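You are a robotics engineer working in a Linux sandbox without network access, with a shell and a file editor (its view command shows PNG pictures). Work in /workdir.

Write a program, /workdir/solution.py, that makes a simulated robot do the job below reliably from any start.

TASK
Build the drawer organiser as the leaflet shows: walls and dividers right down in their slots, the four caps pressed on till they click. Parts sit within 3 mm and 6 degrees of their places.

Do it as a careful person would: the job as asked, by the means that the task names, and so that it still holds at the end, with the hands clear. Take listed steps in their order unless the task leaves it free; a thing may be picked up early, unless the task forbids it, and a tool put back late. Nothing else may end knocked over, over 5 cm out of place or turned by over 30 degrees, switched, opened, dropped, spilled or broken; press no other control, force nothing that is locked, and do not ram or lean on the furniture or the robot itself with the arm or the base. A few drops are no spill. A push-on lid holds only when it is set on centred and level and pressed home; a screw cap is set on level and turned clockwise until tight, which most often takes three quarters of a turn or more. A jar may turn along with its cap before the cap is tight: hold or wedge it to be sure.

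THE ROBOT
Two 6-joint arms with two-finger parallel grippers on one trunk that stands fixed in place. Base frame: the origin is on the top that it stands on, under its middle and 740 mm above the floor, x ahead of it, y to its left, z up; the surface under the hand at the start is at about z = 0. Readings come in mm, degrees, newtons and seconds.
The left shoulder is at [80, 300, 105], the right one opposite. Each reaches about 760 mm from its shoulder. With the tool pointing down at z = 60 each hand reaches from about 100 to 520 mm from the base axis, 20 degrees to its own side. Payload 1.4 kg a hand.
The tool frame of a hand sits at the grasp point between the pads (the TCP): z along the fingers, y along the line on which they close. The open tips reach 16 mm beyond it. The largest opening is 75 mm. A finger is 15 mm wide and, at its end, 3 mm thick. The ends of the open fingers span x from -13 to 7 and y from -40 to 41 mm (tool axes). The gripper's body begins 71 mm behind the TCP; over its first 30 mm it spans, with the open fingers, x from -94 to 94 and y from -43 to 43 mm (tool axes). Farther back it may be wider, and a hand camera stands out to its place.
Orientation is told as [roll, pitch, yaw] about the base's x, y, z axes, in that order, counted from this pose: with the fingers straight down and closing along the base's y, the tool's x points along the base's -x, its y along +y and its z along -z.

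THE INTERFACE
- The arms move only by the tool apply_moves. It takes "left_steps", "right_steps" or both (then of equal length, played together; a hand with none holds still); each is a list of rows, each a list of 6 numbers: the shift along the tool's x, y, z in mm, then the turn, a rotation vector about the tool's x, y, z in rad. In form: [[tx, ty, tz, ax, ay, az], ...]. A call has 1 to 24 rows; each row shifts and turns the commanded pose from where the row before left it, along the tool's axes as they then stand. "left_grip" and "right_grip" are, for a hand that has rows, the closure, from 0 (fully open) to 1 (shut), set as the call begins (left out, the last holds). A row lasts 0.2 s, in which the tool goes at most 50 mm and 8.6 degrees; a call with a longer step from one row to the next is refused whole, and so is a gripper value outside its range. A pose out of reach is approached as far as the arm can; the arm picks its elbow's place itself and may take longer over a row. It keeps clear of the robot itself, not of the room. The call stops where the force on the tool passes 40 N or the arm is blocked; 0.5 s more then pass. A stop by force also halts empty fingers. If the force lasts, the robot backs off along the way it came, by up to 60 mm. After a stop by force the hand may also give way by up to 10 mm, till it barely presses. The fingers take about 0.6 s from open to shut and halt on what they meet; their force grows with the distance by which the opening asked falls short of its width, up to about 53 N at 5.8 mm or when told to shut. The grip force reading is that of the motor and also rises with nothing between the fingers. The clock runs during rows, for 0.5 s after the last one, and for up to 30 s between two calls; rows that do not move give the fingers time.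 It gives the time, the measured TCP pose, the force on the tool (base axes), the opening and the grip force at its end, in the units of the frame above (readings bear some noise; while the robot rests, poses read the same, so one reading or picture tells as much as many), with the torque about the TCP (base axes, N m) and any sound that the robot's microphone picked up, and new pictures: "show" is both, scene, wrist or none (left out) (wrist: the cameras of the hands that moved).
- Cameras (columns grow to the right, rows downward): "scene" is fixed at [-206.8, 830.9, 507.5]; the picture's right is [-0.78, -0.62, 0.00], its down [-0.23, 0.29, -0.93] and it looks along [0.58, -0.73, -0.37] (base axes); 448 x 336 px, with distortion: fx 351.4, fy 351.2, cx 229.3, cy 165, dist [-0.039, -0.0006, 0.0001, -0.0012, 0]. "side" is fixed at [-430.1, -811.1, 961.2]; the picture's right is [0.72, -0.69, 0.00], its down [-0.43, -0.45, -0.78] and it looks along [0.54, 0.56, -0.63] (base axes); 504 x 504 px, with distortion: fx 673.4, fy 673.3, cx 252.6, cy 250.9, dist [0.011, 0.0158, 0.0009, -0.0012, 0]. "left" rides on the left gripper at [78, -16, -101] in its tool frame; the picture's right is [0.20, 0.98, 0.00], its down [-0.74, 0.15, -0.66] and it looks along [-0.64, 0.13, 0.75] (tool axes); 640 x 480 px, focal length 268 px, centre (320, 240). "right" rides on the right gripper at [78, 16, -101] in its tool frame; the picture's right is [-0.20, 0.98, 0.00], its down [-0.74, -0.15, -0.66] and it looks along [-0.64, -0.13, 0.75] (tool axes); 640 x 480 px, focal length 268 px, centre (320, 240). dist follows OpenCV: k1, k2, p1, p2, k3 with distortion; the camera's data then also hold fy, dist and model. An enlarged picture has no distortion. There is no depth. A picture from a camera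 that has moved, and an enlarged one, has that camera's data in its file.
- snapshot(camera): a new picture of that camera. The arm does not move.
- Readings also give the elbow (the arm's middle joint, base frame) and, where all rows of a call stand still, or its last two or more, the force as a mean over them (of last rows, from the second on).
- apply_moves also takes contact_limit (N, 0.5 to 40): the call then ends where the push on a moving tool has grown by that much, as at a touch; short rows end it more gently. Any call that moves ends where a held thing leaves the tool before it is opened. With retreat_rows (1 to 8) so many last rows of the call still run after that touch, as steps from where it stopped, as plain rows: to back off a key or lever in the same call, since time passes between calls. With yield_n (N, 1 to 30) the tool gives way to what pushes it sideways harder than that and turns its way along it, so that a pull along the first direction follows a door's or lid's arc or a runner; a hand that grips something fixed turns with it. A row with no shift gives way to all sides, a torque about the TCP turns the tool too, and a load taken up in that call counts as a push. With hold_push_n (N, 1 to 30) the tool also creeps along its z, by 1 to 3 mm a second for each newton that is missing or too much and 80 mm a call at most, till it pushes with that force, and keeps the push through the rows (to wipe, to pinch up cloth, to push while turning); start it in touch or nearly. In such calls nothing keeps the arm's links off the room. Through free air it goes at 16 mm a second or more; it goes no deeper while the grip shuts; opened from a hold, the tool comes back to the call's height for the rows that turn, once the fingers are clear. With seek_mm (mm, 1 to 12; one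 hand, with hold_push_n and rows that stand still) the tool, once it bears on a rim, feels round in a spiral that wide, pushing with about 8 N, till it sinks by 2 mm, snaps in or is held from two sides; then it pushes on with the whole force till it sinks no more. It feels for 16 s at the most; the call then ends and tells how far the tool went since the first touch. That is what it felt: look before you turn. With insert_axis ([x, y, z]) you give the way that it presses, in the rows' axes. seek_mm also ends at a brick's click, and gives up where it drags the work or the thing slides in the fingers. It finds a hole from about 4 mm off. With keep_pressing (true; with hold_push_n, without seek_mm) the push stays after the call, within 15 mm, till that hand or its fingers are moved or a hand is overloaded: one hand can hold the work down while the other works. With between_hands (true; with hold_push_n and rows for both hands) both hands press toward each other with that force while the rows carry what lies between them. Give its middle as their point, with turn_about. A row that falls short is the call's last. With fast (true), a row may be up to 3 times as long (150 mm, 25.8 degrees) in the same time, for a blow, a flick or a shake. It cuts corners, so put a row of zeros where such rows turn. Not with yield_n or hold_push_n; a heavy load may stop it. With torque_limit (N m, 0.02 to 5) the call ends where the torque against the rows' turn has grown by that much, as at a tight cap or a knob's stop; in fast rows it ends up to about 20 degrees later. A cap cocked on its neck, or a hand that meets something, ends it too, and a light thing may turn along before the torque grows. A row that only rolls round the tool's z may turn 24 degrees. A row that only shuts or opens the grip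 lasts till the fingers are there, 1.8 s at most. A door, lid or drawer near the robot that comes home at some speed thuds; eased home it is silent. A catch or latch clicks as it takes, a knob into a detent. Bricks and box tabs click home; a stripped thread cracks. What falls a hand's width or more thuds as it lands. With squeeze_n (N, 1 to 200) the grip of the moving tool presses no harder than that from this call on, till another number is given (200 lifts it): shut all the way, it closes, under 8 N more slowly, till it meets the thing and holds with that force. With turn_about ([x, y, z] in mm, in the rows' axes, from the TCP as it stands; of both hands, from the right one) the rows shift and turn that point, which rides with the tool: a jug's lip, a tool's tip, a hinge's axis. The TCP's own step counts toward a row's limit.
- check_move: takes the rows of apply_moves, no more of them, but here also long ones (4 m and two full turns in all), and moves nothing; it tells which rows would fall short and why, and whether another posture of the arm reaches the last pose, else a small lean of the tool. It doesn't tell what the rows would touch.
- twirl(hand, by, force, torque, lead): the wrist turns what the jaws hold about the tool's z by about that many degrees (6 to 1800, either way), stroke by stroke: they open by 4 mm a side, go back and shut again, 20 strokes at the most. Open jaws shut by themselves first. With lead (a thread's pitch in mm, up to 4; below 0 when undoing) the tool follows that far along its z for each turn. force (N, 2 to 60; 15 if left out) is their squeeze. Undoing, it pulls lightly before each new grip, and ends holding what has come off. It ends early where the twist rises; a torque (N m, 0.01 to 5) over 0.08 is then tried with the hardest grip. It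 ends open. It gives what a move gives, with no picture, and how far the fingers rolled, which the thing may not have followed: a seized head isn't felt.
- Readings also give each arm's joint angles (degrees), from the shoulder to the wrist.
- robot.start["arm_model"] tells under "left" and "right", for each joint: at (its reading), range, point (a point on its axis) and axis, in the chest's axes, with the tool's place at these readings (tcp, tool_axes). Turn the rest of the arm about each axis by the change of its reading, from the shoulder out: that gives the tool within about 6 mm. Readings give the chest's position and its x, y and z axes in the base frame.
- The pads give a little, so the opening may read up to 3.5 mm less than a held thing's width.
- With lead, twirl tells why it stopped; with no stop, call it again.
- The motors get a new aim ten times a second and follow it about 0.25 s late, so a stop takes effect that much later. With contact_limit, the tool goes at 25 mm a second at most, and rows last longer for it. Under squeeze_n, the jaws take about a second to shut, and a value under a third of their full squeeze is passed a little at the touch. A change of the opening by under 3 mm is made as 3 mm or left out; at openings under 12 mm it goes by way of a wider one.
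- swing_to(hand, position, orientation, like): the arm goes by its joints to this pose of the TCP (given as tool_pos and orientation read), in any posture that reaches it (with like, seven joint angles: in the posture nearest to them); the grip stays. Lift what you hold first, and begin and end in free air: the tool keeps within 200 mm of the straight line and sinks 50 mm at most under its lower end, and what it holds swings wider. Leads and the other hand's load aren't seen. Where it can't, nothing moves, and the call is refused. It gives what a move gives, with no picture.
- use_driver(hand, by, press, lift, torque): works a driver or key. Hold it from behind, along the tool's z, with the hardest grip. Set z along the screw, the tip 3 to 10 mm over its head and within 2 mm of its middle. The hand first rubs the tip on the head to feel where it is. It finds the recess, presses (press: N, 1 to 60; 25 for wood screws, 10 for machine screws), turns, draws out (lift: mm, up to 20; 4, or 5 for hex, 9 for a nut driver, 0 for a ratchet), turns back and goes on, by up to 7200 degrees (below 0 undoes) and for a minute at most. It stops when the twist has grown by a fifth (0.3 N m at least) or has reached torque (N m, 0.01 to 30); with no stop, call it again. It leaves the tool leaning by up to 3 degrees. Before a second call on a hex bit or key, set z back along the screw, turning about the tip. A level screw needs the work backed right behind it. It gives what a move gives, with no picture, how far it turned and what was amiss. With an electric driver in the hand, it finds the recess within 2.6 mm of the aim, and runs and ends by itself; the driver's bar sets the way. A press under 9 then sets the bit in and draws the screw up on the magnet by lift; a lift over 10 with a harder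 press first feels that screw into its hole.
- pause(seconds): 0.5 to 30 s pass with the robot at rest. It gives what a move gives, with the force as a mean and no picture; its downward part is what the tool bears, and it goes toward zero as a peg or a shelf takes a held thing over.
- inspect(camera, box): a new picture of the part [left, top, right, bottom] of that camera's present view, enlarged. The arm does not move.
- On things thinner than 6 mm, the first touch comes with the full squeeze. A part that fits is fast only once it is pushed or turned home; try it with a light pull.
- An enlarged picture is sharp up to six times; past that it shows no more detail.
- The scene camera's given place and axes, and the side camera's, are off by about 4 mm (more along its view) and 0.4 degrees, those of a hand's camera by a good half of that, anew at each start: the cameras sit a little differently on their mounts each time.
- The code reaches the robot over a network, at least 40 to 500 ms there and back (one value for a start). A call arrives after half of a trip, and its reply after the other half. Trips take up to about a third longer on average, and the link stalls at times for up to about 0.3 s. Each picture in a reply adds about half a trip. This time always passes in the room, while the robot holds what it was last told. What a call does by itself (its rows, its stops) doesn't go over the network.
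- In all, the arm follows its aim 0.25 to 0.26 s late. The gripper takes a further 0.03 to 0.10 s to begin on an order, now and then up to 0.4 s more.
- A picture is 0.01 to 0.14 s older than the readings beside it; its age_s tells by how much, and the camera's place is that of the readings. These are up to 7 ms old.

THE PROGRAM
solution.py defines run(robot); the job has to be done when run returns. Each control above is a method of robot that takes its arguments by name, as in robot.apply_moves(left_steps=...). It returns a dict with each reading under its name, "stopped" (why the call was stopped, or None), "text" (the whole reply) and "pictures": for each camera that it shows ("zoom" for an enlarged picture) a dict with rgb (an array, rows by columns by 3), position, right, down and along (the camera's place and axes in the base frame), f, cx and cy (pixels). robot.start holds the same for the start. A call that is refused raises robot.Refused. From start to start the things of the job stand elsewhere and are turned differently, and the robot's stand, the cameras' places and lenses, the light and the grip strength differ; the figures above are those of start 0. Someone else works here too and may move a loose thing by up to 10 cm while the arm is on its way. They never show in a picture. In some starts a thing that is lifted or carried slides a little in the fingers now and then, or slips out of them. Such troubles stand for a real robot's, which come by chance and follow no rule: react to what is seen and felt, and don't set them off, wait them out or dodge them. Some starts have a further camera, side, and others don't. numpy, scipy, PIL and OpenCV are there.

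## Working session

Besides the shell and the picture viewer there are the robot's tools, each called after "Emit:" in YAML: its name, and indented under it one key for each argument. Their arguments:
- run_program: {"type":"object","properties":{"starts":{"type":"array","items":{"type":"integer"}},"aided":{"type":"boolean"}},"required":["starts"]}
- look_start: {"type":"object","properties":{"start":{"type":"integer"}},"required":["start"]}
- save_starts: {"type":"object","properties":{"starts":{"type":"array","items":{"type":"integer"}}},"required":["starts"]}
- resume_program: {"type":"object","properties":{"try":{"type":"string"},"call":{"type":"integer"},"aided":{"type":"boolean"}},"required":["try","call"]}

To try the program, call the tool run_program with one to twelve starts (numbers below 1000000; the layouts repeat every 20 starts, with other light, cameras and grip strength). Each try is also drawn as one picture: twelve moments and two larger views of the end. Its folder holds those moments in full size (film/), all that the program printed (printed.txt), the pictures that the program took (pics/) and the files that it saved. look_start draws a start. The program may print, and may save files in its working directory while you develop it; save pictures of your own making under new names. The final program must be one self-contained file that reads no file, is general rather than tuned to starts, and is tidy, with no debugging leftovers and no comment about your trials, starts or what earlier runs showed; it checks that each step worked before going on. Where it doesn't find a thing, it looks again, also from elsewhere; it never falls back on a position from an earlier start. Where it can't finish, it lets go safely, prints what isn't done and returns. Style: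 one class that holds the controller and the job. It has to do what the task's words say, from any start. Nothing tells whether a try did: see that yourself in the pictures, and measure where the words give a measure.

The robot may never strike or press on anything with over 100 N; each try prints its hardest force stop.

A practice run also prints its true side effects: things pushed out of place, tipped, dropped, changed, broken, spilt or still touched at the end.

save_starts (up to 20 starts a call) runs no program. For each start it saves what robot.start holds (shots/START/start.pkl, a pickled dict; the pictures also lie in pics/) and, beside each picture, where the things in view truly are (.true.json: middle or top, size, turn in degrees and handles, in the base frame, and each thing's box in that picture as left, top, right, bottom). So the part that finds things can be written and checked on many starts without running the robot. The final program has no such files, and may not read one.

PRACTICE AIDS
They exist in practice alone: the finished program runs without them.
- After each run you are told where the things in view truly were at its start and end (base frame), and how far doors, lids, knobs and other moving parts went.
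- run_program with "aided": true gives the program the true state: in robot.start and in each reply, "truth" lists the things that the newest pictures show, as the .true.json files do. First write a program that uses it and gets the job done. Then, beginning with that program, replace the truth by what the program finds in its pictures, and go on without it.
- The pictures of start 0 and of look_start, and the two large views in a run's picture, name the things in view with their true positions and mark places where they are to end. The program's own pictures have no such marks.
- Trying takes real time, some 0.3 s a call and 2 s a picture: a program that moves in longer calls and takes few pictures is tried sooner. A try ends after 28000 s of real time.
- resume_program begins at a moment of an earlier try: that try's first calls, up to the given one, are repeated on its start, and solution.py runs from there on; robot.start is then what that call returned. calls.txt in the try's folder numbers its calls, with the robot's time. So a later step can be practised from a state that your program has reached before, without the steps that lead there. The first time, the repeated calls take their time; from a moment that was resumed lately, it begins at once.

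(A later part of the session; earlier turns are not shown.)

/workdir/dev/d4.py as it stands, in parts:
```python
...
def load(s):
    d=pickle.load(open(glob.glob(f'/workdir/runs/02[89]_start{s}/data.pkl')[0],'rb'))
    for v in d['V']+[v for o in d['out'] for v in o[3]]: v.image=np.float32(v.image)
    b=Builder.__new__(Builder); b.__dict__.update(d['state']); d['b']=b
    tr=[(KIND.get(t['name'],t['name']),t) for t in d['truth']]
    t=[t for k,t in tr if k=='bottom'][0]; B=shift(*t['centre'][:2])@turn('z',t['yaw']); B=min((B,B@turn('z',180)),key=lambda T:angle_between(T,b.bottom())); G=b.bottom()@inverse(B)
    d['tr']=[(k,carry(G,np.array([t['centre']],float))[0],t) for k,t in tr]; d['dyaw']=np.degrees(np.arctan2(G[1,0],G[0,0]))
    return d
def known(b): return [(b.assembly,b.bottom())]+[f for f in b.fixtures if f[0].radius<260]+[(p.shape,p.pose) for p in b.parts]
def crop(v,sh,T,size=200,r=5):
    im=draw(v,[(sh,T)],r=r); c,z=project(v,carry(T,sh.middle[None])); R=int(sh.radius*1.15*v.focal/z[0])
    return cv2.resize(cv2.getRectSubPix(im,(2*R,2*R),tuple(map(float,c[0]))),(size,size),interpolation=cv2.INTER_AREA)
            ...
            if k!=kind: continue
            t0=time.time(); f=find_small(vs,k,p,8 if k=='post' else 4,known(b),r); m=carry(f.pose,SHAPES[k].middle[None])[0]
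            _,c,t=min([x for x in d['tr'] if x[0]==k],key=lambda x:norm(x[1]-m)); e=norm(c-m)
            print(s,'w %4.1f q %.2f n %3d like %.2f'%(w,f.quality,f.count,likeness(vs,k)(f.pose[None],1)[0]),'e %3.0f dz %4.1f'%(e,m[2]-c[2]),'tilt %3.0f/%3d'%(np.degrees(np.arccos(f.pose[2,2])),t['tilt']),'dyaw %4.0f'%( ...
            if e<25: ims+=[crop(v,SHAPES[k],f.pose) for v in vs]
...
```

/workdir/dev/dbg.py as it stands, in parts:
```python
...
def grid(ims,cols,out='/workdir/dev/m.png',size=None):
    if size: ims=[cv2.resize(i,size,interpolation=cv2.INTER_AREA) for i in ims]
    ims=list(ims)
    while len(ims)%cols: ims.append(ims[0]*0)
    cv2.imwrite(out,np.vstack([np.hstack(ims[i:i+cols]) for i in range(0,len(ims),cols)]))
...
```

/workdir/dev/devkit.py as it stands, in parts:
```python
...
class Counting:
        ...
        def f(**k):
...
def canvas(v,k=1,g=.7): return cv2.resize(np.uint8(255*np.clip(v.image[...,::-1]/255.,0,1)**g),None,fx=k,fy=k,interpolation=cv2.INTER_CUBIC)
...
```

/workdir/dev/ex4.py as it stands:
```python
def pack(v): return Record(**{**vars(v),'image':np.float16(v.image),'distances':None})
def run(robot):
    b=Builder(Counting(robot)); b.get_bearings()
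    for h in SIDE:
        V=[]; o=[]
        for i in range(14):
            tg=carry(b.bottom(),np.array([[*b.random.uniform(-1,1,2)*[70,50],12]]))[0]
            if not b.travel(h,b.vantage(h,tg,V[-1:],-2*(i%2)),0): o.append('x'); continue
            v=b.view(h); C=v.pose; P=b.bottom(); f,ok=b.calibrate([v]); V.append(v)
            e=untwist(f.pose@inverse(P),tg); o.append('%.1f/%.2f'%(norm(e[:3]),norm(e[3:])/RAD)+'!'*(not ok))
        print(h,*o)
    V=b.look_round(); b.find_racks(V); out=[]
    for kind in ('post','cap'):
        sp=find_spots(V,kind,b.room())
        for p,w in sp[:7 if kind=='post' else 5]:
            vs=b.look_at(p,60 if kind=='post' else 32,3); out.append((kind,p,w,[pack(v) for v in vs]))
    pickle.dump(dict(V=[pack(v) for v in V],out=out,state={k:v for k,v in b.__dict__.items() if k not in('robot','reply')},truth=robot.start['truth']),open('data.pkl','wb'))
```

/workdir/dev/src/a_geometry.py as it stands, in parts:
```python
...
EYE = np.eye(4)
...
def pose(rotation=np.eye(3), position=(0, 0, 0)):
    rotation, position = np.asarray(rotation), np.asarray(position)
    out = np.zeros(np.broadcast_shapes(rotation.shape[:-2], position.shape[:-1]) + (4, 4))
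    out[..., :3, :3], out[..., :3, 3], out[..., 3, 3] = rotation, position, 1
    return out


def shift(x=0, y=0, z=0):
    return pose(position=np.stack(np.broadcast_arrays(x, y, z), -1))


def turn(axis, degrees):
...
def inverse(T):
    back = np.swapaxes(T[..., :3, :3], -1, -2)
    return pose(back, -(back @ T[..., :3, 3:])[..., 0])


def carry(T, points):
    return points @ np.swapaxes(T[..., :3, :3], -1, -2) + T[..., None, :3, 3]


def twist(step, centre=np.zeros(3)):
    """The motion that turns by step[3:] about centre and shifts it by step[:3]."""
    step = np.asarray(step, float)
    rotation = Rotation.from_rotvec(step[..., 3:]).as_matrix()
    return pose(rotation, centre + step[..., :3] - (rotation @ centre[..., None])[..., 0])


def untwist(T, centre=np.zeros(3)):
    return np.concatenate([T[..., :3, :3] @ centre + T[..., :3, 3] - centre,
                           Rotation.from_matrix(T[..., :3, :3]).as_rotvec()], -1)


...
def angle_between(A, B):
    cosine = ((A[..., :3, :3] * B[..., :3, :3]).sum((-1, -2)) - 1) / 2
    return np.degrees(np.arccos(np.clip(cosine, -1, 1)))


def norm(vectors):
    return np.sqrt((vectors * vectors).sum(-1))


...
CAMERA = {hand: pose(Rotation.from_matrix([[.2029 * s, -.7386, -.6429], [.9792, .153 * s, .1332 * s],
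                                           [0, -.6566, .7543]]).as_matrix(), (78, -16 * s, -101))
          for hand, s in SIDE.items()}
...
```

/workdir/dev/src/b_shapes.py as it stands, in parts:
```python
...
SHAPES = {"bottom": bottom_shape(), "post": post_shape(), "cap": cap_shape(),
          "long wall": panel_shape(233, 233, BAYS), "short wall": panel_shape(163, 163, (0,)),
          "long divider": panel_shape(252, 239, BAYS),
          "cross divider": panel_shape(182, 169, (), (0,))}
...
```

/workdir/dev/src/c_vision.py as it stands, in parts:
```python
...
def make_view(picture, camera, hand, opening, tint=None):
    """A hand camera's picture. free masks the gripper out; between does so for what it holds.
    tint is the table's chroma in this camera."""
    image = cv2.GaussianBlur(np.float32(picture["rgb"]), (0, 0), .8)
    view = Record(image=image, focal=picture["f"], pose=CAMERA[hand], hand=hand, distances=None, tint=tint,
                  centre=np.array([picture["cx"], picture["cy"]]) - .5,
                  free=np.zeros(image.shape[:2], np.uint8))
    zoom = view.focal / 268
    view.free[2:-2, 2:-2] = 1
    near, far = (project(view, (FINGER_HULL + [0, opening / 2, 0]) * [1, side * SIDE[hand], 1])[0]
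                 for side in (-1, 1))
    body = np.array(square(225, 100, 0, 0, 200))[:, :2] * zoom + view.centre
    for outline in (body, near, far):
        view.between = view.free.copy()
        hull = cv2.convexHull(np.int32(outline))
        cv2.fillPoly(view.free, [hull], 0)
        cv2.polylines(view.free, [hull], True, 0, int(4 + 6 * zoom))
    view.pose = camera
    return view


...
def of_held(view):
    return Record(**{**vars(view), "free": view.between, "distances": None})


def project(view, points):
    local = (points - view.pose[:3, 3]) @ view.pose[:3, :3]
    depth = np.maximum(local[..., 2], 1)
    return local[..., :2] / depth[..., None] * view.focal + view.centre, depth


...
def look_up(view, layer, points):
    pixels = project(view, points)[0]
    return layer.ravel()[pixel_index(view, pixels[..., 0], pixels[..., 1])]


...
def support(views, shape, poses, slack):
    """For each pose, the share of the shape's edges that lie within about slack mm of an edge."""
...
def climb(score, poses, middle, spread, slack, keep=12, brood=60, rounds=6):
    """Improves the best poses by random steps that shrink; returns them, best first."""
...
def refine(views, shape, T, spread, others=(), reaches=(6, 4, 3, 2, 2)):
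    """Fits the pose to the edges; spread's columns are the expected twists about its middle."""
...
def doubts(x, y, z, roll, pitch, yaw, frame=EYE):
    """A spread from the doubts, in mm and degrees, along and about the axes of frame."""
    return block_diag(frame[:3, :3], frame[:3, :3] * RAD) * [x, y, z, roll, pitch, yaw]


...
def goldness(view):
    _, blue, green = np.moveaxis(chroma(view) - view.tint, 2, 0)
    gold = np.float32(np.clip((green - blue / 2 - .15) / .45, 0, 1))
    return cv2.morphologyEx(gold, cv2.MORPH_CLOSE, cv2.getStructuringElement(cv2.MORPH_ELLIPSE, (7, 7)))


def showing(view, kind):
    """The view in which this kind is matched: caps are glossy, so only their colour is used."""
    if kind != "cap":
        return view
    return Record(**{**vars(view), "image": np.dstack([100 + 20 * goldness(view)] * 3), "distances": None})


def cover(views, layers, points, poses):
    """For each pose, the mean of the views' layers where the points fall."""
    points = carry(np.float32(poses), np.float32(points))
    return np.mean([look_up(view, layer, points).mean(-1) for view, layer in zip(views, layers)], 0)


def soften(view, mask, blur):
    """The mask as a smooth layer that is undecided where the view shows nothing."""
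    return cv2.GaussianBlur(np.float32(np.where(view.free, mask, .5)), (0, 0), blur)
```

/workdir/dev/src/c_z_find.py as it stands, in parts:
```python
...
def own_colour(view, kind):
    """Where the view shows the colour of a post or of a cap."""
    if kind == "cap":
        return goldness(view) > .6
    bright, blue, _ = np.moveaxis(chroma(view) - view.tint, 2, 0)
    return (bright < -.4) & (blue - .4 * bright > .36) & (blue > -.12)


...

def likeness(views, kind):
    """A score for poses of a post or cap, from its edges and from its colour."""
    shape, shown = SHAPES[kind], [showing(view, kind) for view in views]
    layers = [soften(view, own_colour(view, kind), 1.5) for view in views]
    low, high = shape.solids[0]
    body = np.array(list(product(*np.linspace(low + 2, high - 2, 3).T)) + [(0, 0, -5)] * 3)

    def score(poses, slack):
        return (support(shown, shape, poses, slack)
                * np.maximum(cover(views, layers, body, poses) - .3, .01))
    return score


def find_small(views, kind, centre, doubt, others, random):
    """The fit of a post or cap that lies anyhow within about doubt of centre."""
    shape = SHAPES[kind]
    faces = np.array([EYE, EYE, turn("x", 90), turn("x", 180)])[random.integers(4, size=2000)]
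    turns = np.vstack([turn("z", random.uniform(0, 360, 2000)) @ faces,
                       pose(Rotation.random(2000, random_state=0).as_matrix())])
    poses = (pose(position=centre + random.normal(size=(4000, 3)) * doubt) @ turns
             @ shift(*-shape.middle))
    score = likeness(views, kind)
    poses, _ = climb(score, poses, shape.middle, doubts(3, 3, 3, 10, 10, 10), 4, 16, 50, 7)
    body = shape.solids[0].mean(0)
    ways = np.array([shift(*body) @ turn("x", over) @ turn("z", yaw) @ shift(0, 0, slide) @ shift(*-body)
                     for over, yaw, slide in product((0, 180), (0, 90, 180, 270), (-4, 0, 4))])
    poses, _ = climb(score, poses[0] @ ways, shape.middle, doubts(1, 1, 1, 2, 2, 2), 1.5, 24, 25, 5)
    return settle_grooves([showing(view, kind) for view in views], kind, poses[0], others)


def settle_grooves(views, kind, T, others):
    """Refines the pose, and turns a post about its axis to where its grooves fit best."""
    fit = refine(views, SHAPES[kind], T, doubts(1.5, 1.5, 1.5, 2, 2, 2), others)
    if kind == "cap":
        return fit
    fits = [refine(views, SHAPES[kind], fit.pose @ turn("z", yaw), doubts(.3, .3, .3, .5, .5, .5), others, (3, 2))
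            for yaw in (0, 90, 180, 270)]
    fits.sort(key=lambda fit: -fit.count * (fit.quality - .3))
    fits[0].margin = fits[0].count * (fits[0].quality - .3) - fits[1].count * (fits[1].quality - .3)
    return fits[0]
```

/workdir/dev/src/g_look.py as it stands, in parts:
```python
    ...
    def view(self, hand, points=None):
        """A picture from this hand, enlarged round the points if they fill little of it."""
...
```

```bash
cd /workdir/dev; export OMP_NUM_THREADS=1 OPENBLAS_NUM_THREADS=1
python3 - <<'E'
p='src/c_z_find.py'; s=open(p).read()
a=s.index('def likeness')
s=s[:a]+'''def likeness(views, kind):
    """A score for poses of a post or cap, from its edges and from its colour."""
    shape, shown = SHAPES[kind], [showing(view, kind) for view in views]
    layers = [soften(view, own_colour(view, kind), view.focal / 150) for view in views]
    low, high = shape.solids[0]
    body = np.array(list(product(*np.linspace(low + 1.5, high - 1.5, 3).T)) + [(0, 0, -5)] * 3)

    def score(poses, slack):
        sunk = np.maximum(-3 - carry(poses, body)[..., 2].min(1), 0)
        return (support(shown, shape, poses, slack) / (1 + sunk / 5)
                * np.maximum(cover(views, layers, body, poses) - .3, .01))
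    return score


def mean_pose(poses, middle):
    centre = carry(poses[0], middle[None])[0]
    return twist(untwist(poses @ inverse(poses[0]), centre).mean(0), centre) @ poses[0]


def find_small(views, kind, centre, doubt, others, random):
    """The fit of a post or cap that lies anyhow within about doubt of centre.
    margin tells how much more speaks for it than for any other way of lying there."""
    shape, count = SHAPES[kind], 5000
    faces = np.array([EYE, turn("x", 90), turn("x", 90), turn("x", 180)])[random.integers(4, size=count)]
    turns = np.vstack([turn("z", random.uniform(0, 360, count)) @ faces
                       @ turn("z", 90 * random.integers(4, size=count)),
                       pose(Rotation.random(count, random_state=random).as_matrix())])
    poses = (pose(position=centre + random.normal(size=(2 * count, 3)) * doubt) @ turns
             @ shift(*-shape.middle))
    score = likeness(views, kind)
    poses, _ = climb(score, poses, shape.middle, doubts(4, 4, 4, 12, 12, 12), 5, 60, 40, 3)
    poses, _ = climb(score, poses, shape.middle, doubts(2, 2, 2, 6, 6, 6), 2.5, 12, 60, 4)
    body = shape.solids[0].mean(0)
    ways = np.array([shift(*body) @ turn("x", over) @ turn("z", yaw) @ shift(*-body)
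                     for over, yaw in product((0, 180), (0, 90, 180, 270))])
    poses, _ = climb(score, (poses[:4, None] @ ways).reshape(-1, 4, 4), shape.middle,
                     doubts(2, 2, 2, 3, 3, 3), 2, 32, 40, 5)
    shown = [showing(view, kind) for view in views]
    best = max((judge(shown, shape, T, others) for T in poses[:3]), key=lambda fit: fit.evidence)
    fits = [best] + [judge(shown, shape, best.pose @ way, others)
                     for way in (ways[1:] if kind == "post" else ways[4:5])]
    fits.sort(key=lambda fit: -fit.evidence)
    fits[0].margin = fits[0].evidence - fits[1].evidence
    fits[0].colour = score(fits[0].pose[None], 1e3)[0] + .3
    return fits[0]


def judge(views, shape, T, others):
    """Fits the pose to all views, and then to each, since they may disagree a little."""
    T = refine(views, shape, T, doubts(1.5, 1.5, 1.5, 2, 2, 2), others, (8, 5, 3)).pose
    fits = [refine([view], shape, T, doubts(1, 1, 1, .5, .5, .5), others, (6, 4, 2, 2)) for view in views]
    hits, count = sum(fit.quality * fit.count for fit in fits), sum(fit.count for fit in fits)
    return Record(pose=mean_pose(np.array([fit.pose for fit in fits]), shape.middle),
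                  quality=hits / max(count, 1), count=count, evidence=hits - .3 * count)
'''
open(p,'w').write(s)
p='d4.py'; s=open(p).read()
s=s.replace("'w %4.1f q %.2f n %3d like %.2f'%(w,f.quality,f.count,likeness(vs,k)(f.pose[None],1)[0])","'w %4.1f q %.2f n %3d col %.2f'%(w,f.quality,f.count,f.colour)").replace("8 if k=='post' else 4","10 if k=='post' else 4").replace("for v in vs]\n","for v in vs[:2]]\n")
open(p,'w').write(s)
E
(python3 d4.py post 102 104 106 > /tmp/a.txt &  python3 d4.py post 110 111 117 119 > /tmp/b.txt; wait); cat /tmp/a.txt /tmp/b.txt
```

```text
102 w 18.5 q 0.56 n 341 col 0.81 e   5 dz -4.7 tilt  35/ 38 dyaw  -90 mg 20 t 1.0
102 w 14.7 q 0.81 n 497 col 0.97 e   2 dz  1.0 tilt  91/ 90 dyaw -151 mg 34 t 0.9
102 w 11.7 q 0.90 n 342 col 0.96 e   2 dz  0.9 tilt   3/  2 dyaw    1 mg 40 t 0.8
102 w 10.9 q 0.87 n 457 col 0.87 e   1 dz  0.4 tilt  39/ 38 dyaw   -1 mg 51 t 0.9
102 w  9.2 q 0.84 n 547 col 0.96 e   1 dz  0.4 tilt  90/ 90 dyaw  136 mg 47 t 0.9
102 w  8.7 q 0.91 n 372 col 0.88 e   2 dz  0.8 tilt   2/  2 dyaw   -0 mg 30 t 0.9
102 w  7.6 q 0.86 n 501 col 0.97 e   1 dz  0.7 tilt  90/ 90 dyaw  164 mg 44 t 0.9
104 w 23.3 q 0.75 n 393 col 0.91 e   3 dz  2.4 tilt 100/100 dyaw    1 mg 13 t 0.9
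104 w 17.2 q 0.90 n 315 col 0.93 e   2 dz  0.5 tilt  38/ 38 dyaw    1 mg 35 t 0.9
104 w 13.1 q 0.64 n 558 col 0.90 e   2 dz  1.8 tilt 100/100 dyaw    1 mg 23 t 0.9
104 w 12.6 q 0.86 n 317 col 0.92 e   3 dz  1.4 tilt  38/ 38 dyaw    0 mg 39 t 0.8
104 w  6.9 q 0.77 n 284 col 0.83 e   4 dz  1.8 tilt   0/  0 dyaw    1 mg 36 t 0.8
104 w  6.8 q 0.89 n 338 col 0.83 e   3 dz  0.7 tilt   1/  0 dyaw    0 mg 48 t 0.9
104 w  6.4 q 0.78 n 497 col 0.89 e   2 dz  1.2 tilt 100/100 dyaw    1 mg 28 t 0.9
106 w 22.3 q 0.83 n 507 col 0.88 e   2 dz  2.0 tilt  91/ 90 dyaw -178 mg 49 t 0.9
106 w 20.4 q 0.87 n 569 col 0.90 e   4 dz  3.5 tilt  91/ 90 dyaw -127 mg 47 t 0.9
106 w 18.3 q 0.87 n 474 col 0.83 e   1 dz  0.1 tilt  90/ 90 dyaw   71 mg 27 t 0.9
106 w 10.8 q 0.58 n 385 col 0.80 e   4 dz -0.6 tilt  75/ 90 dyaw  102 mg 32 t 0.8
106 w  8.4 q 0.66 n 362 col 0.64 e   2 dz  2.1 tilt   2/  0 dyaw    1 mg 44 t 0.8
106 w  8.0 q 0.79 n 425 col 0.75 e   3 dz  3.2 tilt  90/ 90 dyaw  145 mg 20 t 0.8
106 w  6.2 q 0.72 n 266 col 0.90 e   2 dz  2.1 tilt   0/  0 dyaw    1 mg 21 t 0.8
110 w 17.0 q 0.88 n 603 col 0.86 e   1 dz  0.3 tilt   0/  0 dyaw    1 mg 80 t 1.6
110 w 15.8 q 0.73 n 699 col 0.88 e   2 dz  1.9 tilt  90/ 90 dyaw   -0 mg 48 t 1.3
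110 w 15.1 q 0.91 n 460 col 0.66 e   1 dz  0.7 tilt  76/ 76 dyaw    1 mg 62 t 1.3
110 w 10.7 q 0.89 n 648 col 0.82 e   0 dz -0.3 tilt   0/  0 dyaw    1 mg 80 t 1.3
110 w  9.8 q 0.63 n 521 col 0.75 e   3 dz  2.8 tilt  86/ 90 dyaw   85 mg 7 t 1.2
110 w  8.5 q 0.90 n 537 col 0.83 e   1 dz  0.5 tilt   0/  0 dyaw    0 mg 71 t 1.3
110 w  6.8 q 0.69 n 684 col 0.80 e   2 dz  1.3 tilt  90/ 90 dyaw -153 mg 7 t 1.2
111 w 20.1 q 0.72 n 848 col 0.97 e   1 dz  0.6 tilt  90/ 90 dyaw -172 mg 72 t 1.3
111 w 16.7 q 0.92 n 470 col 0.90 e   1 dz  0.5 tilt   0/  0 dyaw    1 mg 37 t 1.3
111 w 16.1 q 0.78 n 608 col 0.84 e   2 dz  0.8 tilt  90/ 90 dyaw  -81 mg 29 t 1.3
111 w 13.0 q 0.82 n 712 col 0.93 e   2 dz  1.3 tilt  90/ 90 dyaw    0 mg 57 t 1.5
111 w 11.5 q 0.87 n 601 col 0.90 e   2 dz  0.8 tilt  90/ 90 dyaw   68 mg 43 t 1.3
111 w 10.8 q 0.80 n 636 col 0.86 e   2 dz  1.3 tilt  90/ 90 dyaw    0 mg 38 t 1.3
111 w  9.2 q 0.92 n 493 col 0.86 e   2 dz  0.6 tilt   0/  0 dyaw    1 mg 87 t 1.3
117 w 21.6 q 0.85 n 771 col 0.95 e   1 dz  0.2 tilt  90/ 90 dyaw  -89 mg 79 t 1.2
117 w 15.6 q 0.90 n 708 col 0.88 e   2 dz  0.4 tilt   0/  0 dyaw   -0 mg 90 t 1.2
117 w 15.2 q 0.81 n 804 col 0.86 e   1 dz  0.3 tilt  90/ 90 dyaw  -65 mg 93 t 1.1
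117 w 11.0 q 0.82 n 616 col 0.92 e   3 dz  0.6 tilt  89/ 90 dyaw   -0 mg 61 t 1.2
117 w  9.8 q 0.88 n 424 col 0.78 e   1 dz  0.3 tilt   0/  0 dyaw    0 mg 65 t 1.1
117 w  9.5 q 0.78 n 494 col 0.83 e   3 dz  0.6 tilt  90/ 90 dyaw    0 mg 47 t 1.2
117 w  7.4 q 0.84 n 388 col 0.82 e   3 dz  0.6 tilt  90/ 90 dyaw   -0 mg 25 t 1.2
119 w 21.8 q 0.80 n 752 col 0.94 e   2 dz  0.0 tilt  80/ 80 dyaw   -1 mg 52 t 1.3
119 w 19.9 q 0.88 n 444 col 0.93 e   2 dz  0.6 tilt   0/  0 dyaw   -0 mg 75 t 1.2
119 w 18.6 q 0.78 n 567 col 0.92 e   2 dz  0.5 tilt  90/ 90 dyaw    0 mg 57 t 1.3
119 w 11.6 q 0.70 n 469 col 0.81 e   2 dz  1.0 tilt   1/  0 dyaw   -2 mg 28 t 1.1
119 w 10.9 q 0.85 n 636 col 0.89 e   2 dz  0.4 tilt  80/ 80 dyaw   -1 mg 65 t 1.1
119 w 10.8 q 0.83 n 796 col 0.89 e   4 dz  1.2 tilt  72/ 72 dyaw    1 mg 50 t 1.2
119 w  9.7 q 0.82 n 649 col 0.92 e   1 dz -0.2 tilt  80/ 80 dyaw   -1 mg 50 t 1.1
```

```bash
cd /workdir/dev; export OMP_NUM_THREADS=1 OPENBLAS_NUM_THREADS=1; cat > d5.py <<'E'
from d4 import *
kind=sys.argv[1]; ims=[]
for s in map(int,sys.argv[2:]):
    d=load(s); b=d['b']; r=np.random.default_rng(0); F=[]; o=''
    for k,p,w,vs in d['out']:
        if k!=kind: continue
        f=find_small(vs,k,p,10 if k=='post' else 4,known(b),r); m=carry(f.pose,SHAPES[k].middle[None])[0]
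        _,c,t=min([x for x in d['tr'] if x[0]==k],key=lambda x:norm(x[1]-m)); e=norm(c-m); tilt=np.degrees(np.arccos(f.pose[2,2]))
        dup=[g for g,n in F if norm(n-m)<12]; F.append((f,m))
        if kind=='post':
            if dup and angle_between(dup[0].pose,f.pose)>8: o+=' [DIFF %.0f q %.2f/%.2f mg %.0f/%.0f]'%(angle_between(dup[0].pose,f.pose),dup[0].quality,f.quality,dup[0].margin,f.margin)
            elif e>8: o+=' [far q %.2f col %.2f]'%(f.quality,f.colour)
            elif not dup: o+=' %.2f/%.0f'%(f.quality,f.margin)
        else:
            o+=' | q%.2f c%.2f m%.0f '%(f.quality,f.colour,f.margin)+('dz%.1f t%.0f/%d'%(m[2]-c[2],tilt,t['tilt']) if e<12 else 'z%.0f t%.0f'%(m[2],tilt))
            if f.colour>.5 and (f.quality<.75 or (e<12 and abs(tilt-t['tilt'])>5)): ims+=[crop(v,SHAPES[k],f.pose) for v in vs[:2]]
    print(s,o)
if ims: grid(ims[:40],8)
E
(python3 d5.py post 100 101 102 103 104 105 106 107 108 109 110 111 112 117 118 119 > /tmp/a.txt &  python3 d5.py cap 100 101 102 103 104 105 106 107 108 109 110 111 112 117 118 119 > /tmp/b.txt; wait); cat /tmp/a.txt /tmp/b.txt
```

```text
100  0.86/57 0.83/36 0.83/54 0.90/42
101  0.77/64 0.85/26 0.93/57 0.94/51 [DIFF 88 q 0.94/0.45 mg 51/6] [far q 0.29 col 0.31]
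102  0.56/20 0.81/34 0.90/40 [DIFF 97 q 0.56/0.87 mg 20/51]
103  0.59/14 0.90/58 0.63/20 [far q 0.47 col 0.73] [far q 0.59 col 0.31] [far q 0.37 col 0.31]
104  0.75/13 0.90/35 0.77/36 0.89/48
105  0.89/51 0.85/42 0.93/47 0.93/40
106  0.83/49 0.87/47 [DIFF 22 q 0.83/0.58 mg 49/32] 0.66/44 0.72/21
107  0.91/43 0.86/47 0.87/48 0.87/69 [DIFF 91 q 0.87/0.48 mg 48/0] [DIFF 92 q 0.87/0.71 mg 69/1] [far q 0.32 col 0.86]
108  0.90/66 0.65/1 [far q 0.46 col 0.85] [far q 0.32 col 0.74] [DIFF 176 q 0.46/0.65 mg 13/6] [far q 0.32 col 0.31]
109  0.80/35 [far q 0.51 col 0.96] 0.92/48 [DIFF 93 q 0.80/0.48 mg 35/2] 0.73/40 [DIFF 24 q 0.51/0.46 mg 15/10]
110  0.88/80 0.73/48 0.91/62 [DIFF 90 q 0.73/0.63 mg 48/7] 0.90/71 [DIFF 91 q 0.73/0.69 mg 48/7]
111  0.72/72 0.92/37 0.82/57
112  0.80/68 0.91/58 0.86/80 0.91/66 [far q 0.38 col 0.92]
117  0.85/79 0.90/90 0.82/61
118  0.82/52 0.91/76 0.85/78 0.89/82 [DIFF 95 q 0.82/0.64 mg 52/13]
119  0.80/52 0.88/75 0.78/57 0.83/50
100  | q0.58 c0.86 m1 dz6.9 t179/0 | q0.79 c0.79 m3 dz-0.3 t1/0 | q0.34 c0.81 m1 dz0.1 t139/0 | q0.48 c0.85 m11 z15 t87 | q0.17 c0.31 m4 z18 t87
101  | q0.91 c0.92 m4 dz1.5 t4/4 | q0.39 c0.47 m1 dz4.4 t125/0 | q0.84 c0.92 m9 z10 t1 | q0.95 c0.94 m0 dz-0.1 t0/0 | q0.76 c0.92 m6 dz3.0 t6/4
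102  | q0.35 c0.75 m6 dz-1.4 t93/0 | q0.91 c0.93 m1 z9 t2 | q0.85 c0.94 m2 dz1.0 t45/42 | q0.84 c0.92 m8 dz0.9 t40/42 | q0.21 c0.31 m1 z26 t100
103  | q0.49 c0.75 m11 dz4.1 t42/42 | q0.47 c0.79 m0 dz4.4 t106/4 | q0.92 c0.89 m5 dz2.0 t2/0 | q0.48 c0.75 m6 z12 t42 | q0.27 c0.31 m4 z16 t88
104  | q0.72 c0.91 m3 dz0.5 t6/4 | q0.67 c0.83 m1 z13 t4 | q0.61 c0.90 m4 dz9.0 t158/0 | q0.81 c0.70 m7 dz-1.0 t1/0
105  | q0.43 c0.54 m1 z21 t172 | q0.72 c0.87 m3 dz2.6 t4/0 | q0.62 c0.88 m2 dz0.9 t120/121 | q0.81 c0.92 m3 dz9.2 t178/0 | q0.22 c0.31 m0 z16 t86
106  | q0.72 c0.93 m23 dz-0.0 t44/42 | q0.67 c0.89 m2 dz1.3 t2/0 | q0.49 c0.82 m1 dz4.8 t13/0 | q0.40 c0.88 m1 z15 t98
107  | q0.64 c0.84 m1 dz10.2 t174/7 | q0.74 c0.90 m1 dz10.5 t177/0 | q0.84 c0.93 m5 dz-0.2 t2/0 | q0.49 c0.34 m1 z1 t91 | q0.70 c0.84 m10 z10 t42
108  | q0.71 c0.67 m5 dz-1.6 t2/0 | q0.70 c0.92 m8 dz6.7 t178/0 | q0.68 c0.82 m17 dz-2.0 t42/42 | q0.76 c0.57 m4 z8 t45 | q0.47 c0.58 m4 z8 t52
109  | q0.73 c0.87 m0 z19 t175 | q0.74 c0.92 m1 dz0.5 t6/0 | q0.86 c0.92 m1 dz8.0 t176/0 | q0.92 c0.90 m5 dz0.2 t2/0
110  | q0.72 c0.80 m5 dz2.1 t42/42 | q0.75 c0.82 m0 dz-6.8 t2/180 | q0.82 c0.86 m3 dz-0.7 t0/0 | q0.61 c0.80 m19 z18 t43
111  | q0.86 c0.92 m4 dz0.1 t6/4 | q0.86 c0.86 m5 z8 t0 | q0.78 c0.74 m1 dz0.4 t1/0 | q0.88 c0.90 m11 dz0.4 t1/0 | q0.29 c0.31 m0 z25 t90
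112  | q0.76 c0.73 m1 z19 t4 | q0.84 c0.90 m5 dz1.1 t2/0 | q0.86 c0.89 m1 dz-0.1 t3/0 | q0.32 c0.50 m3 dz1.0 t87/0 | q0.47 c0.31 m2 z30 t91
117  | q0.88 c0.88 m1 z8 t1 | q0.79 c0.85 m1 dz-0.8 t4/3 | q0.70 c0.88 m26 dz-0.3 t40/42 | q0.83 c0.89 m4 dz7.5 t179/0 | q0.14 c0.31 m1 z20 t90
118  | q0.84 c0.90 m4 z9 t2 | q0.66 c0.82 m17 dz2.6 t136/138 | q0.72 c0.89 m0 dz7.8 t139/42 | q0.75 c0.60 m2 dz1.6 t42/42 | q0.18 c0.31 m0 z10 t92
119  | q0.84 c0.89 m3 z18 t1 | q0.91 c0.90 m2 dz-0.9 t0/0 | q0.83 c0.74 m4 dz-0.4 t1/0 | q0.21 c0.31 m3 z16 t92 | q0.23 c0.37 m3 z38 t12
```

View /workdir/dev/m.png

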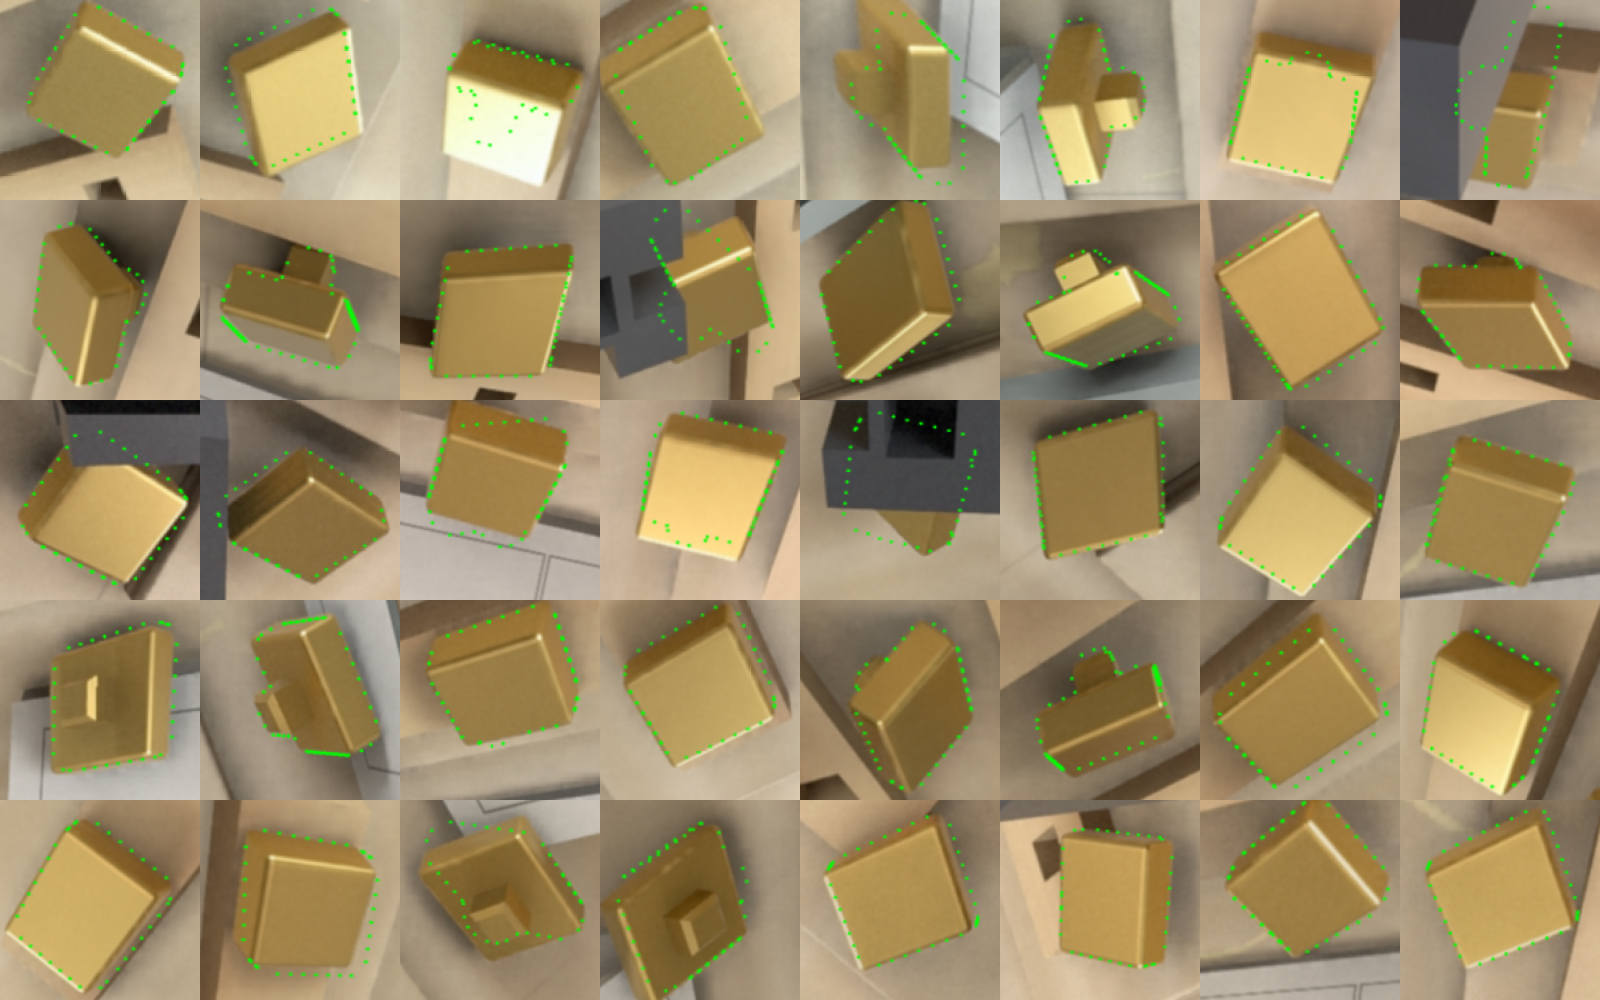

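```bash
cd /workdir/dev; export OMP_NUM_THREADS=1 OPENBLAS_NUM_THREADS=1; python3 - <<'E'
p='src/c_z_find.py'; s=open(p).read()
s=s.replace('''def judge(views, shape, T, others):
    """Fits the pose to all views, and then to each, since they may disagree a little."""
    T = refine(views, shape, T, doubts(1.5, 1.5, 1.5, 2, 2, 2), others, (8, 5, 3)).pose
    fits = [refine([view], shape, T, doubts(1, 1, 1, .5, .5, .5), others, (6, 4, 2, 2)) for view in views]
    hits, count = sum(fit.quality * fit.count for fit in fits), sum(fit.count for fit in fits)
    return Record(pose=mean_pose(np.array([fit.pose for fit in fits]), shape.middle),
                  quality=hits / max(count, 1), count=count, evidence=hits - .3 * count)
''','''def peg_evidence(view, T):
    """How much it speaks for a cap's pose that its near face looks smooth, or shows the peg."""
    eye = carry(inverse(T), view.pose[None, :3, 3])[0]
    facing = (eye[2] - 4.5) / norm(eye)
    face = np.array(list(product(np.arange(-6, 6.1), np.arange(-6, 6.1), [9 * (facing > 0)])))
    pixels = np.float32(project(view, carry(T, face))[0]).reshape(13, 13, 2)
    patch = np.log(cv2.remap(view.image, pixels, None, cv2.INTER_LINEAR) + 8)
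    gold = (patch[..., 0] - patch[..., 2]).min() > .15 - view.tint[1]
    if abs(facing) < .45 or not (gold and look_up(view, view.free, carry(T, face)).all()):
        return 0
    rough = np.std(patch[..., 1] - cv2.GaussianBlur(patch[..., 1], (0, 0), 2.5))
    DBG.append(rough)
    return 15 * np.clip(np.log(rough / .016 + 1e-3), -1, 1) * -np.sign(facing)


DBG = []


def judge(views, kind, T, others):
    """Fits the pose to all views, and then to each, since they may disagree a little."""
    shape, shown = SHAPES[kind], [view.gold if kind == "cap" else view for view in views]
    T = refine(shown, shape, T, doubts(1.5, 1.5, 1.5, 2, 2, 2), others, (8, 5, 3)).pose
    fits = [refine([view], shape, T, doubts(1, 1, 1, .5, .5, .5), others, (6, 4, 2, 2)) for view in shown]
    hits, count = sum(fit.quality * fit.count for fit in fits), sum(fit.count for fit in fits)
    peg = sum(peg_evidence(view, fit.pose) for view, fit in zip(views, fits)) if kind == "cap" else 0
    return Record(pose=mean_pose(np.array([fit.pose for fit in fits]), shape.middle),
                  quality=hits / max(count, 1), count=count, evidence=hits - .3 * count + peg)
'''.replace('view.gold if kind == "cap" else view','showing(view, kind)'))
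s=s.replace('''    shown = [showing(view, kind) for view in views]
    best = max((judge(shown, shape, T, others)''','''    best = max((judge(views, kind, T, others)''').replace('judge(shown, shape, best.pose','judge(views, kind, best.pose')
open(p,'w').write(s)
p='src/c_vision.py'; s=open(p).read()
s=s.replace('''    if kind != "cap":
        return view
    return Record(**{**vars(view), "image": np.dstack([100 + 20 * goldness(view)] * 3), "distances": None})
''','''    if kind != "cap":
        return view
    if view.gold is None:
        view.gold = Record(**{**vars(view), "image": np.dstack([100 + 20 * goldness(view)] * 3),
                              "distances": None})
    view.gold.pose = view.pose
    return view.gold
''')
s=s.replace('''    view = Record(image=image, focal=picture["f"], pose=CAMERA[hand], hand=hand, distances=None, tint=tint,
                  centre''','''    view = Record(image=image, focal=picture["f"], pose=CAMERA[hand], hand=hand, tint=tint,
                  distances=None, gold=None,
                  centre''')
s=s.replace('''"free": view.between, "distances": None})''','''"free": view.between, "distances": None, "gold": None})''')
open(p,'w').write(s)
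p='d4.py'; s=open(p).read()
s=s.replace("v.image=np.float32(v.image)","v.image=np.float32(v.image); v.gold=None")
open(p,'w').write(s)
p='d5.py'; s=open(p).read()
s=s.replace("F=[]; o=''","F=[]; o=''; K=known(b)+[(SHAPES['post'],shift(*c)@turn('z',t['yaw'])@shift(z=-23)) for k,c,t in d['tr'] if k=='post' and t['tilt']<5 and kind=='cap']").replace("known(b),r)","K,r)")
s=s.replace("            o+=' | q%.2f","            if f.colour<.5: continue\n            DBG.clear(); judge(vs,k,f.pose,K); o+=' | '+','.join('%.0f'%(x*1000) for x in DBG)+' q%.2f")
open(p,'w').write(s)
E
(python3 d5.py cap 100 101 102 103 104 105 106 107 108 109 > /tmp/a.txt &  python3 d5.py cap 110 111 112 117 118 119 > /tmp/b.txt; wait); cat /tmp/a.txt /tmp/b.txt
```

```text
100  | 12,6 q0.56 c0.86 m36 dz-1.7 t1/0 | 14 q0.79 c0.79 m7 dz-0.3 t1/0 | 11 q0.31 c0.80 m11 dz-6.1 t40/0 |  q0.48 c0.85 m11 z15 t87
101  | 14,12 q0.91 c0.92 m18 dz1.5 t4/4 | 12,13 q0.84 c0.92 m24 z10 t1 | 14,9 q0.95 c0.94 m21 dz-0.1 t0/0 | 16,11 q0.76 c0.92 m17 dz3.0 t6/4
102  |  q0.30 c0.72 m1 dz-1.3 t98/0 | 9,11 q0.90 c0.93 m28 z9 t1 | 12,7 q0.84 c0.94 m35 dz0.8 t43/42 | 9 q0.84 c0.92 m25 dz0.9 t40/42
103  |  q0.44 c0.75 m37 dz4.3 t39/42 | 144 q0.55 c0.79 m32 dz4.4 t106/4 | 19,4 q0.92 c0.89 m30 dz2.0 t2/0 | 10 q0.48 c0.75 m20 z12 t42
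104  | 8,11 q0.72 c0.91 m36 dz0.5 t6/4 | 16,14 q0.63 c0.83 m9 z13 t3 | 9,8 q0.57 c0.91 m34 dz0.5 t22/0 | 10 q0.81 c0.70 m22 dz-1.0 t1/0
105  | 10 q0.57 c0.53 m16 z15 t78 | 9,9 q0.72 c0.87 m36 dz2.6 t4/0 | 234 q0.62 c0.88 m32 dz0.9 t120/121 | 10,10 q0.76 c0.93 m23 dz0.6 t2/0
106  | 12 q0.72 c0.93 m31 dz-0.0 t44/42 | 9,18 q0.67 c0.89 m16 dz1.3 t2/0 | 6,7 q0.49 c0.82 m54 dz4.8 t13/0 | 151 q0.33 c0.87 m31 z17 t105
107  | 11,9 q0.63 c0.84 m27 dz1.6 t6/7 | 12,10 q0.72 c0.89 m23 dz1.9 t3/0 | 9,14 q0.84 c0.93 m27 dz-0.2 t2/0 | 20 q0.70 c0.85 m4 z10 t42
108  | 10 q0.71 c0.67 m19 dz-1.6 t2/0 | 10,12 q0.61 c0.93 m18 dz-1.8 t4/0 |  q0.68 c0.82 m17 dz-2.0 t42/42 | 26 q0.70 c0.57 m11 z14 t136 | 18 q0.47 c0.58 m0 z8 t52
109  | 8,6 q0.73 c0.87 m51 z10 t5 | 7,12 q0.74 c0.92 m36 dz0.5 t6/0 | 18,8 q0.90 c0.92 m21 dz-0.5 t1/0 | 9,10 q0.92 c0.90 m38 dz0.2 t2/0
110  | 108,48 q0.69 c0.80 m56 dz8.5 t138/42 | 216,146 q0.76 c0.82 m58 dz1.7 t178/180 | 6,8,10 q0.82 c0.86 m68 dz-0.7 t0/0 | 10 q0.63 c0.80 m32 z17 t42
111  | 5,8,8 q0.86 c0.92 m79 dz0.1 t6/4 | 8,6,15 q0.86 c0.86 m58 z8 t0 | 6,6 q0.78 c0.74 m58 dz0.4 t1/0 | 7,5,10 q0.88 c0.90 m80 dz0.4 t1/0
112  | 17,12 q0.76 c0.73 m8 z19 t4 | 8,10,12 q0.84 c0.90 m50 dz1.1 t2/0 | 10,10,9 q0.83 c0.89 m46 dz-0.1 t3/0 |  q0.32 c0.50 m3 dz1.0 t87/0
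117  | 12,13,9 q0.91 c0.88 m34 z8 t1 | 9,10 q0.79 c0.85 m33 dz-0.8 t4/3 | 13 q0.70 c0.88 m33 dz-0.3 t40/42 | 9,7,8 q0.90 c0.90 m58 dz-1.1 t1/0
118  | 11,9,8 q0.84 c0.90 m53 z9 t2 | 182,268,215 q0.66 c0.82 m107 dz2.6 t136/138 | 20,14,10 q0.71 c0.90 m11 dz1.3 t41/42 | 11,10 q0.91 c0.60 m28 dz1.6 t42/42
119  | 11,5,5 q0.84 c0.89 m75 z18 t1 | 4,4,10 q0.91 c0.90 m72 dz-0.9 t1/0 | 9,4 q0.83 c0.74 m50 dz-0.4 t1/0
```

```bash
cd /workdir/dev; export OMP_NUM_THREADS=1 OPENBLAS_NUM_THREADS=1; cat > t3.py <<'E'
from d4 import *
ims=[]
for s,i in ((110,0),(112,3),(102,0),(103,1),(106,3),(100,2)):
    d=load(s); k,p,w,vs=[o for o in d['out'] if o[0]=='cap'][i]
    for v in (vs+vs)[:3]: ims+=[canvas(v)]
    ims+=[np.uint8(255*np.dstack([goldness(vs[0])]*3))]
grid(ims,8,size=(200,150))
E
python3 t3.py
```

```text
(no output)
```

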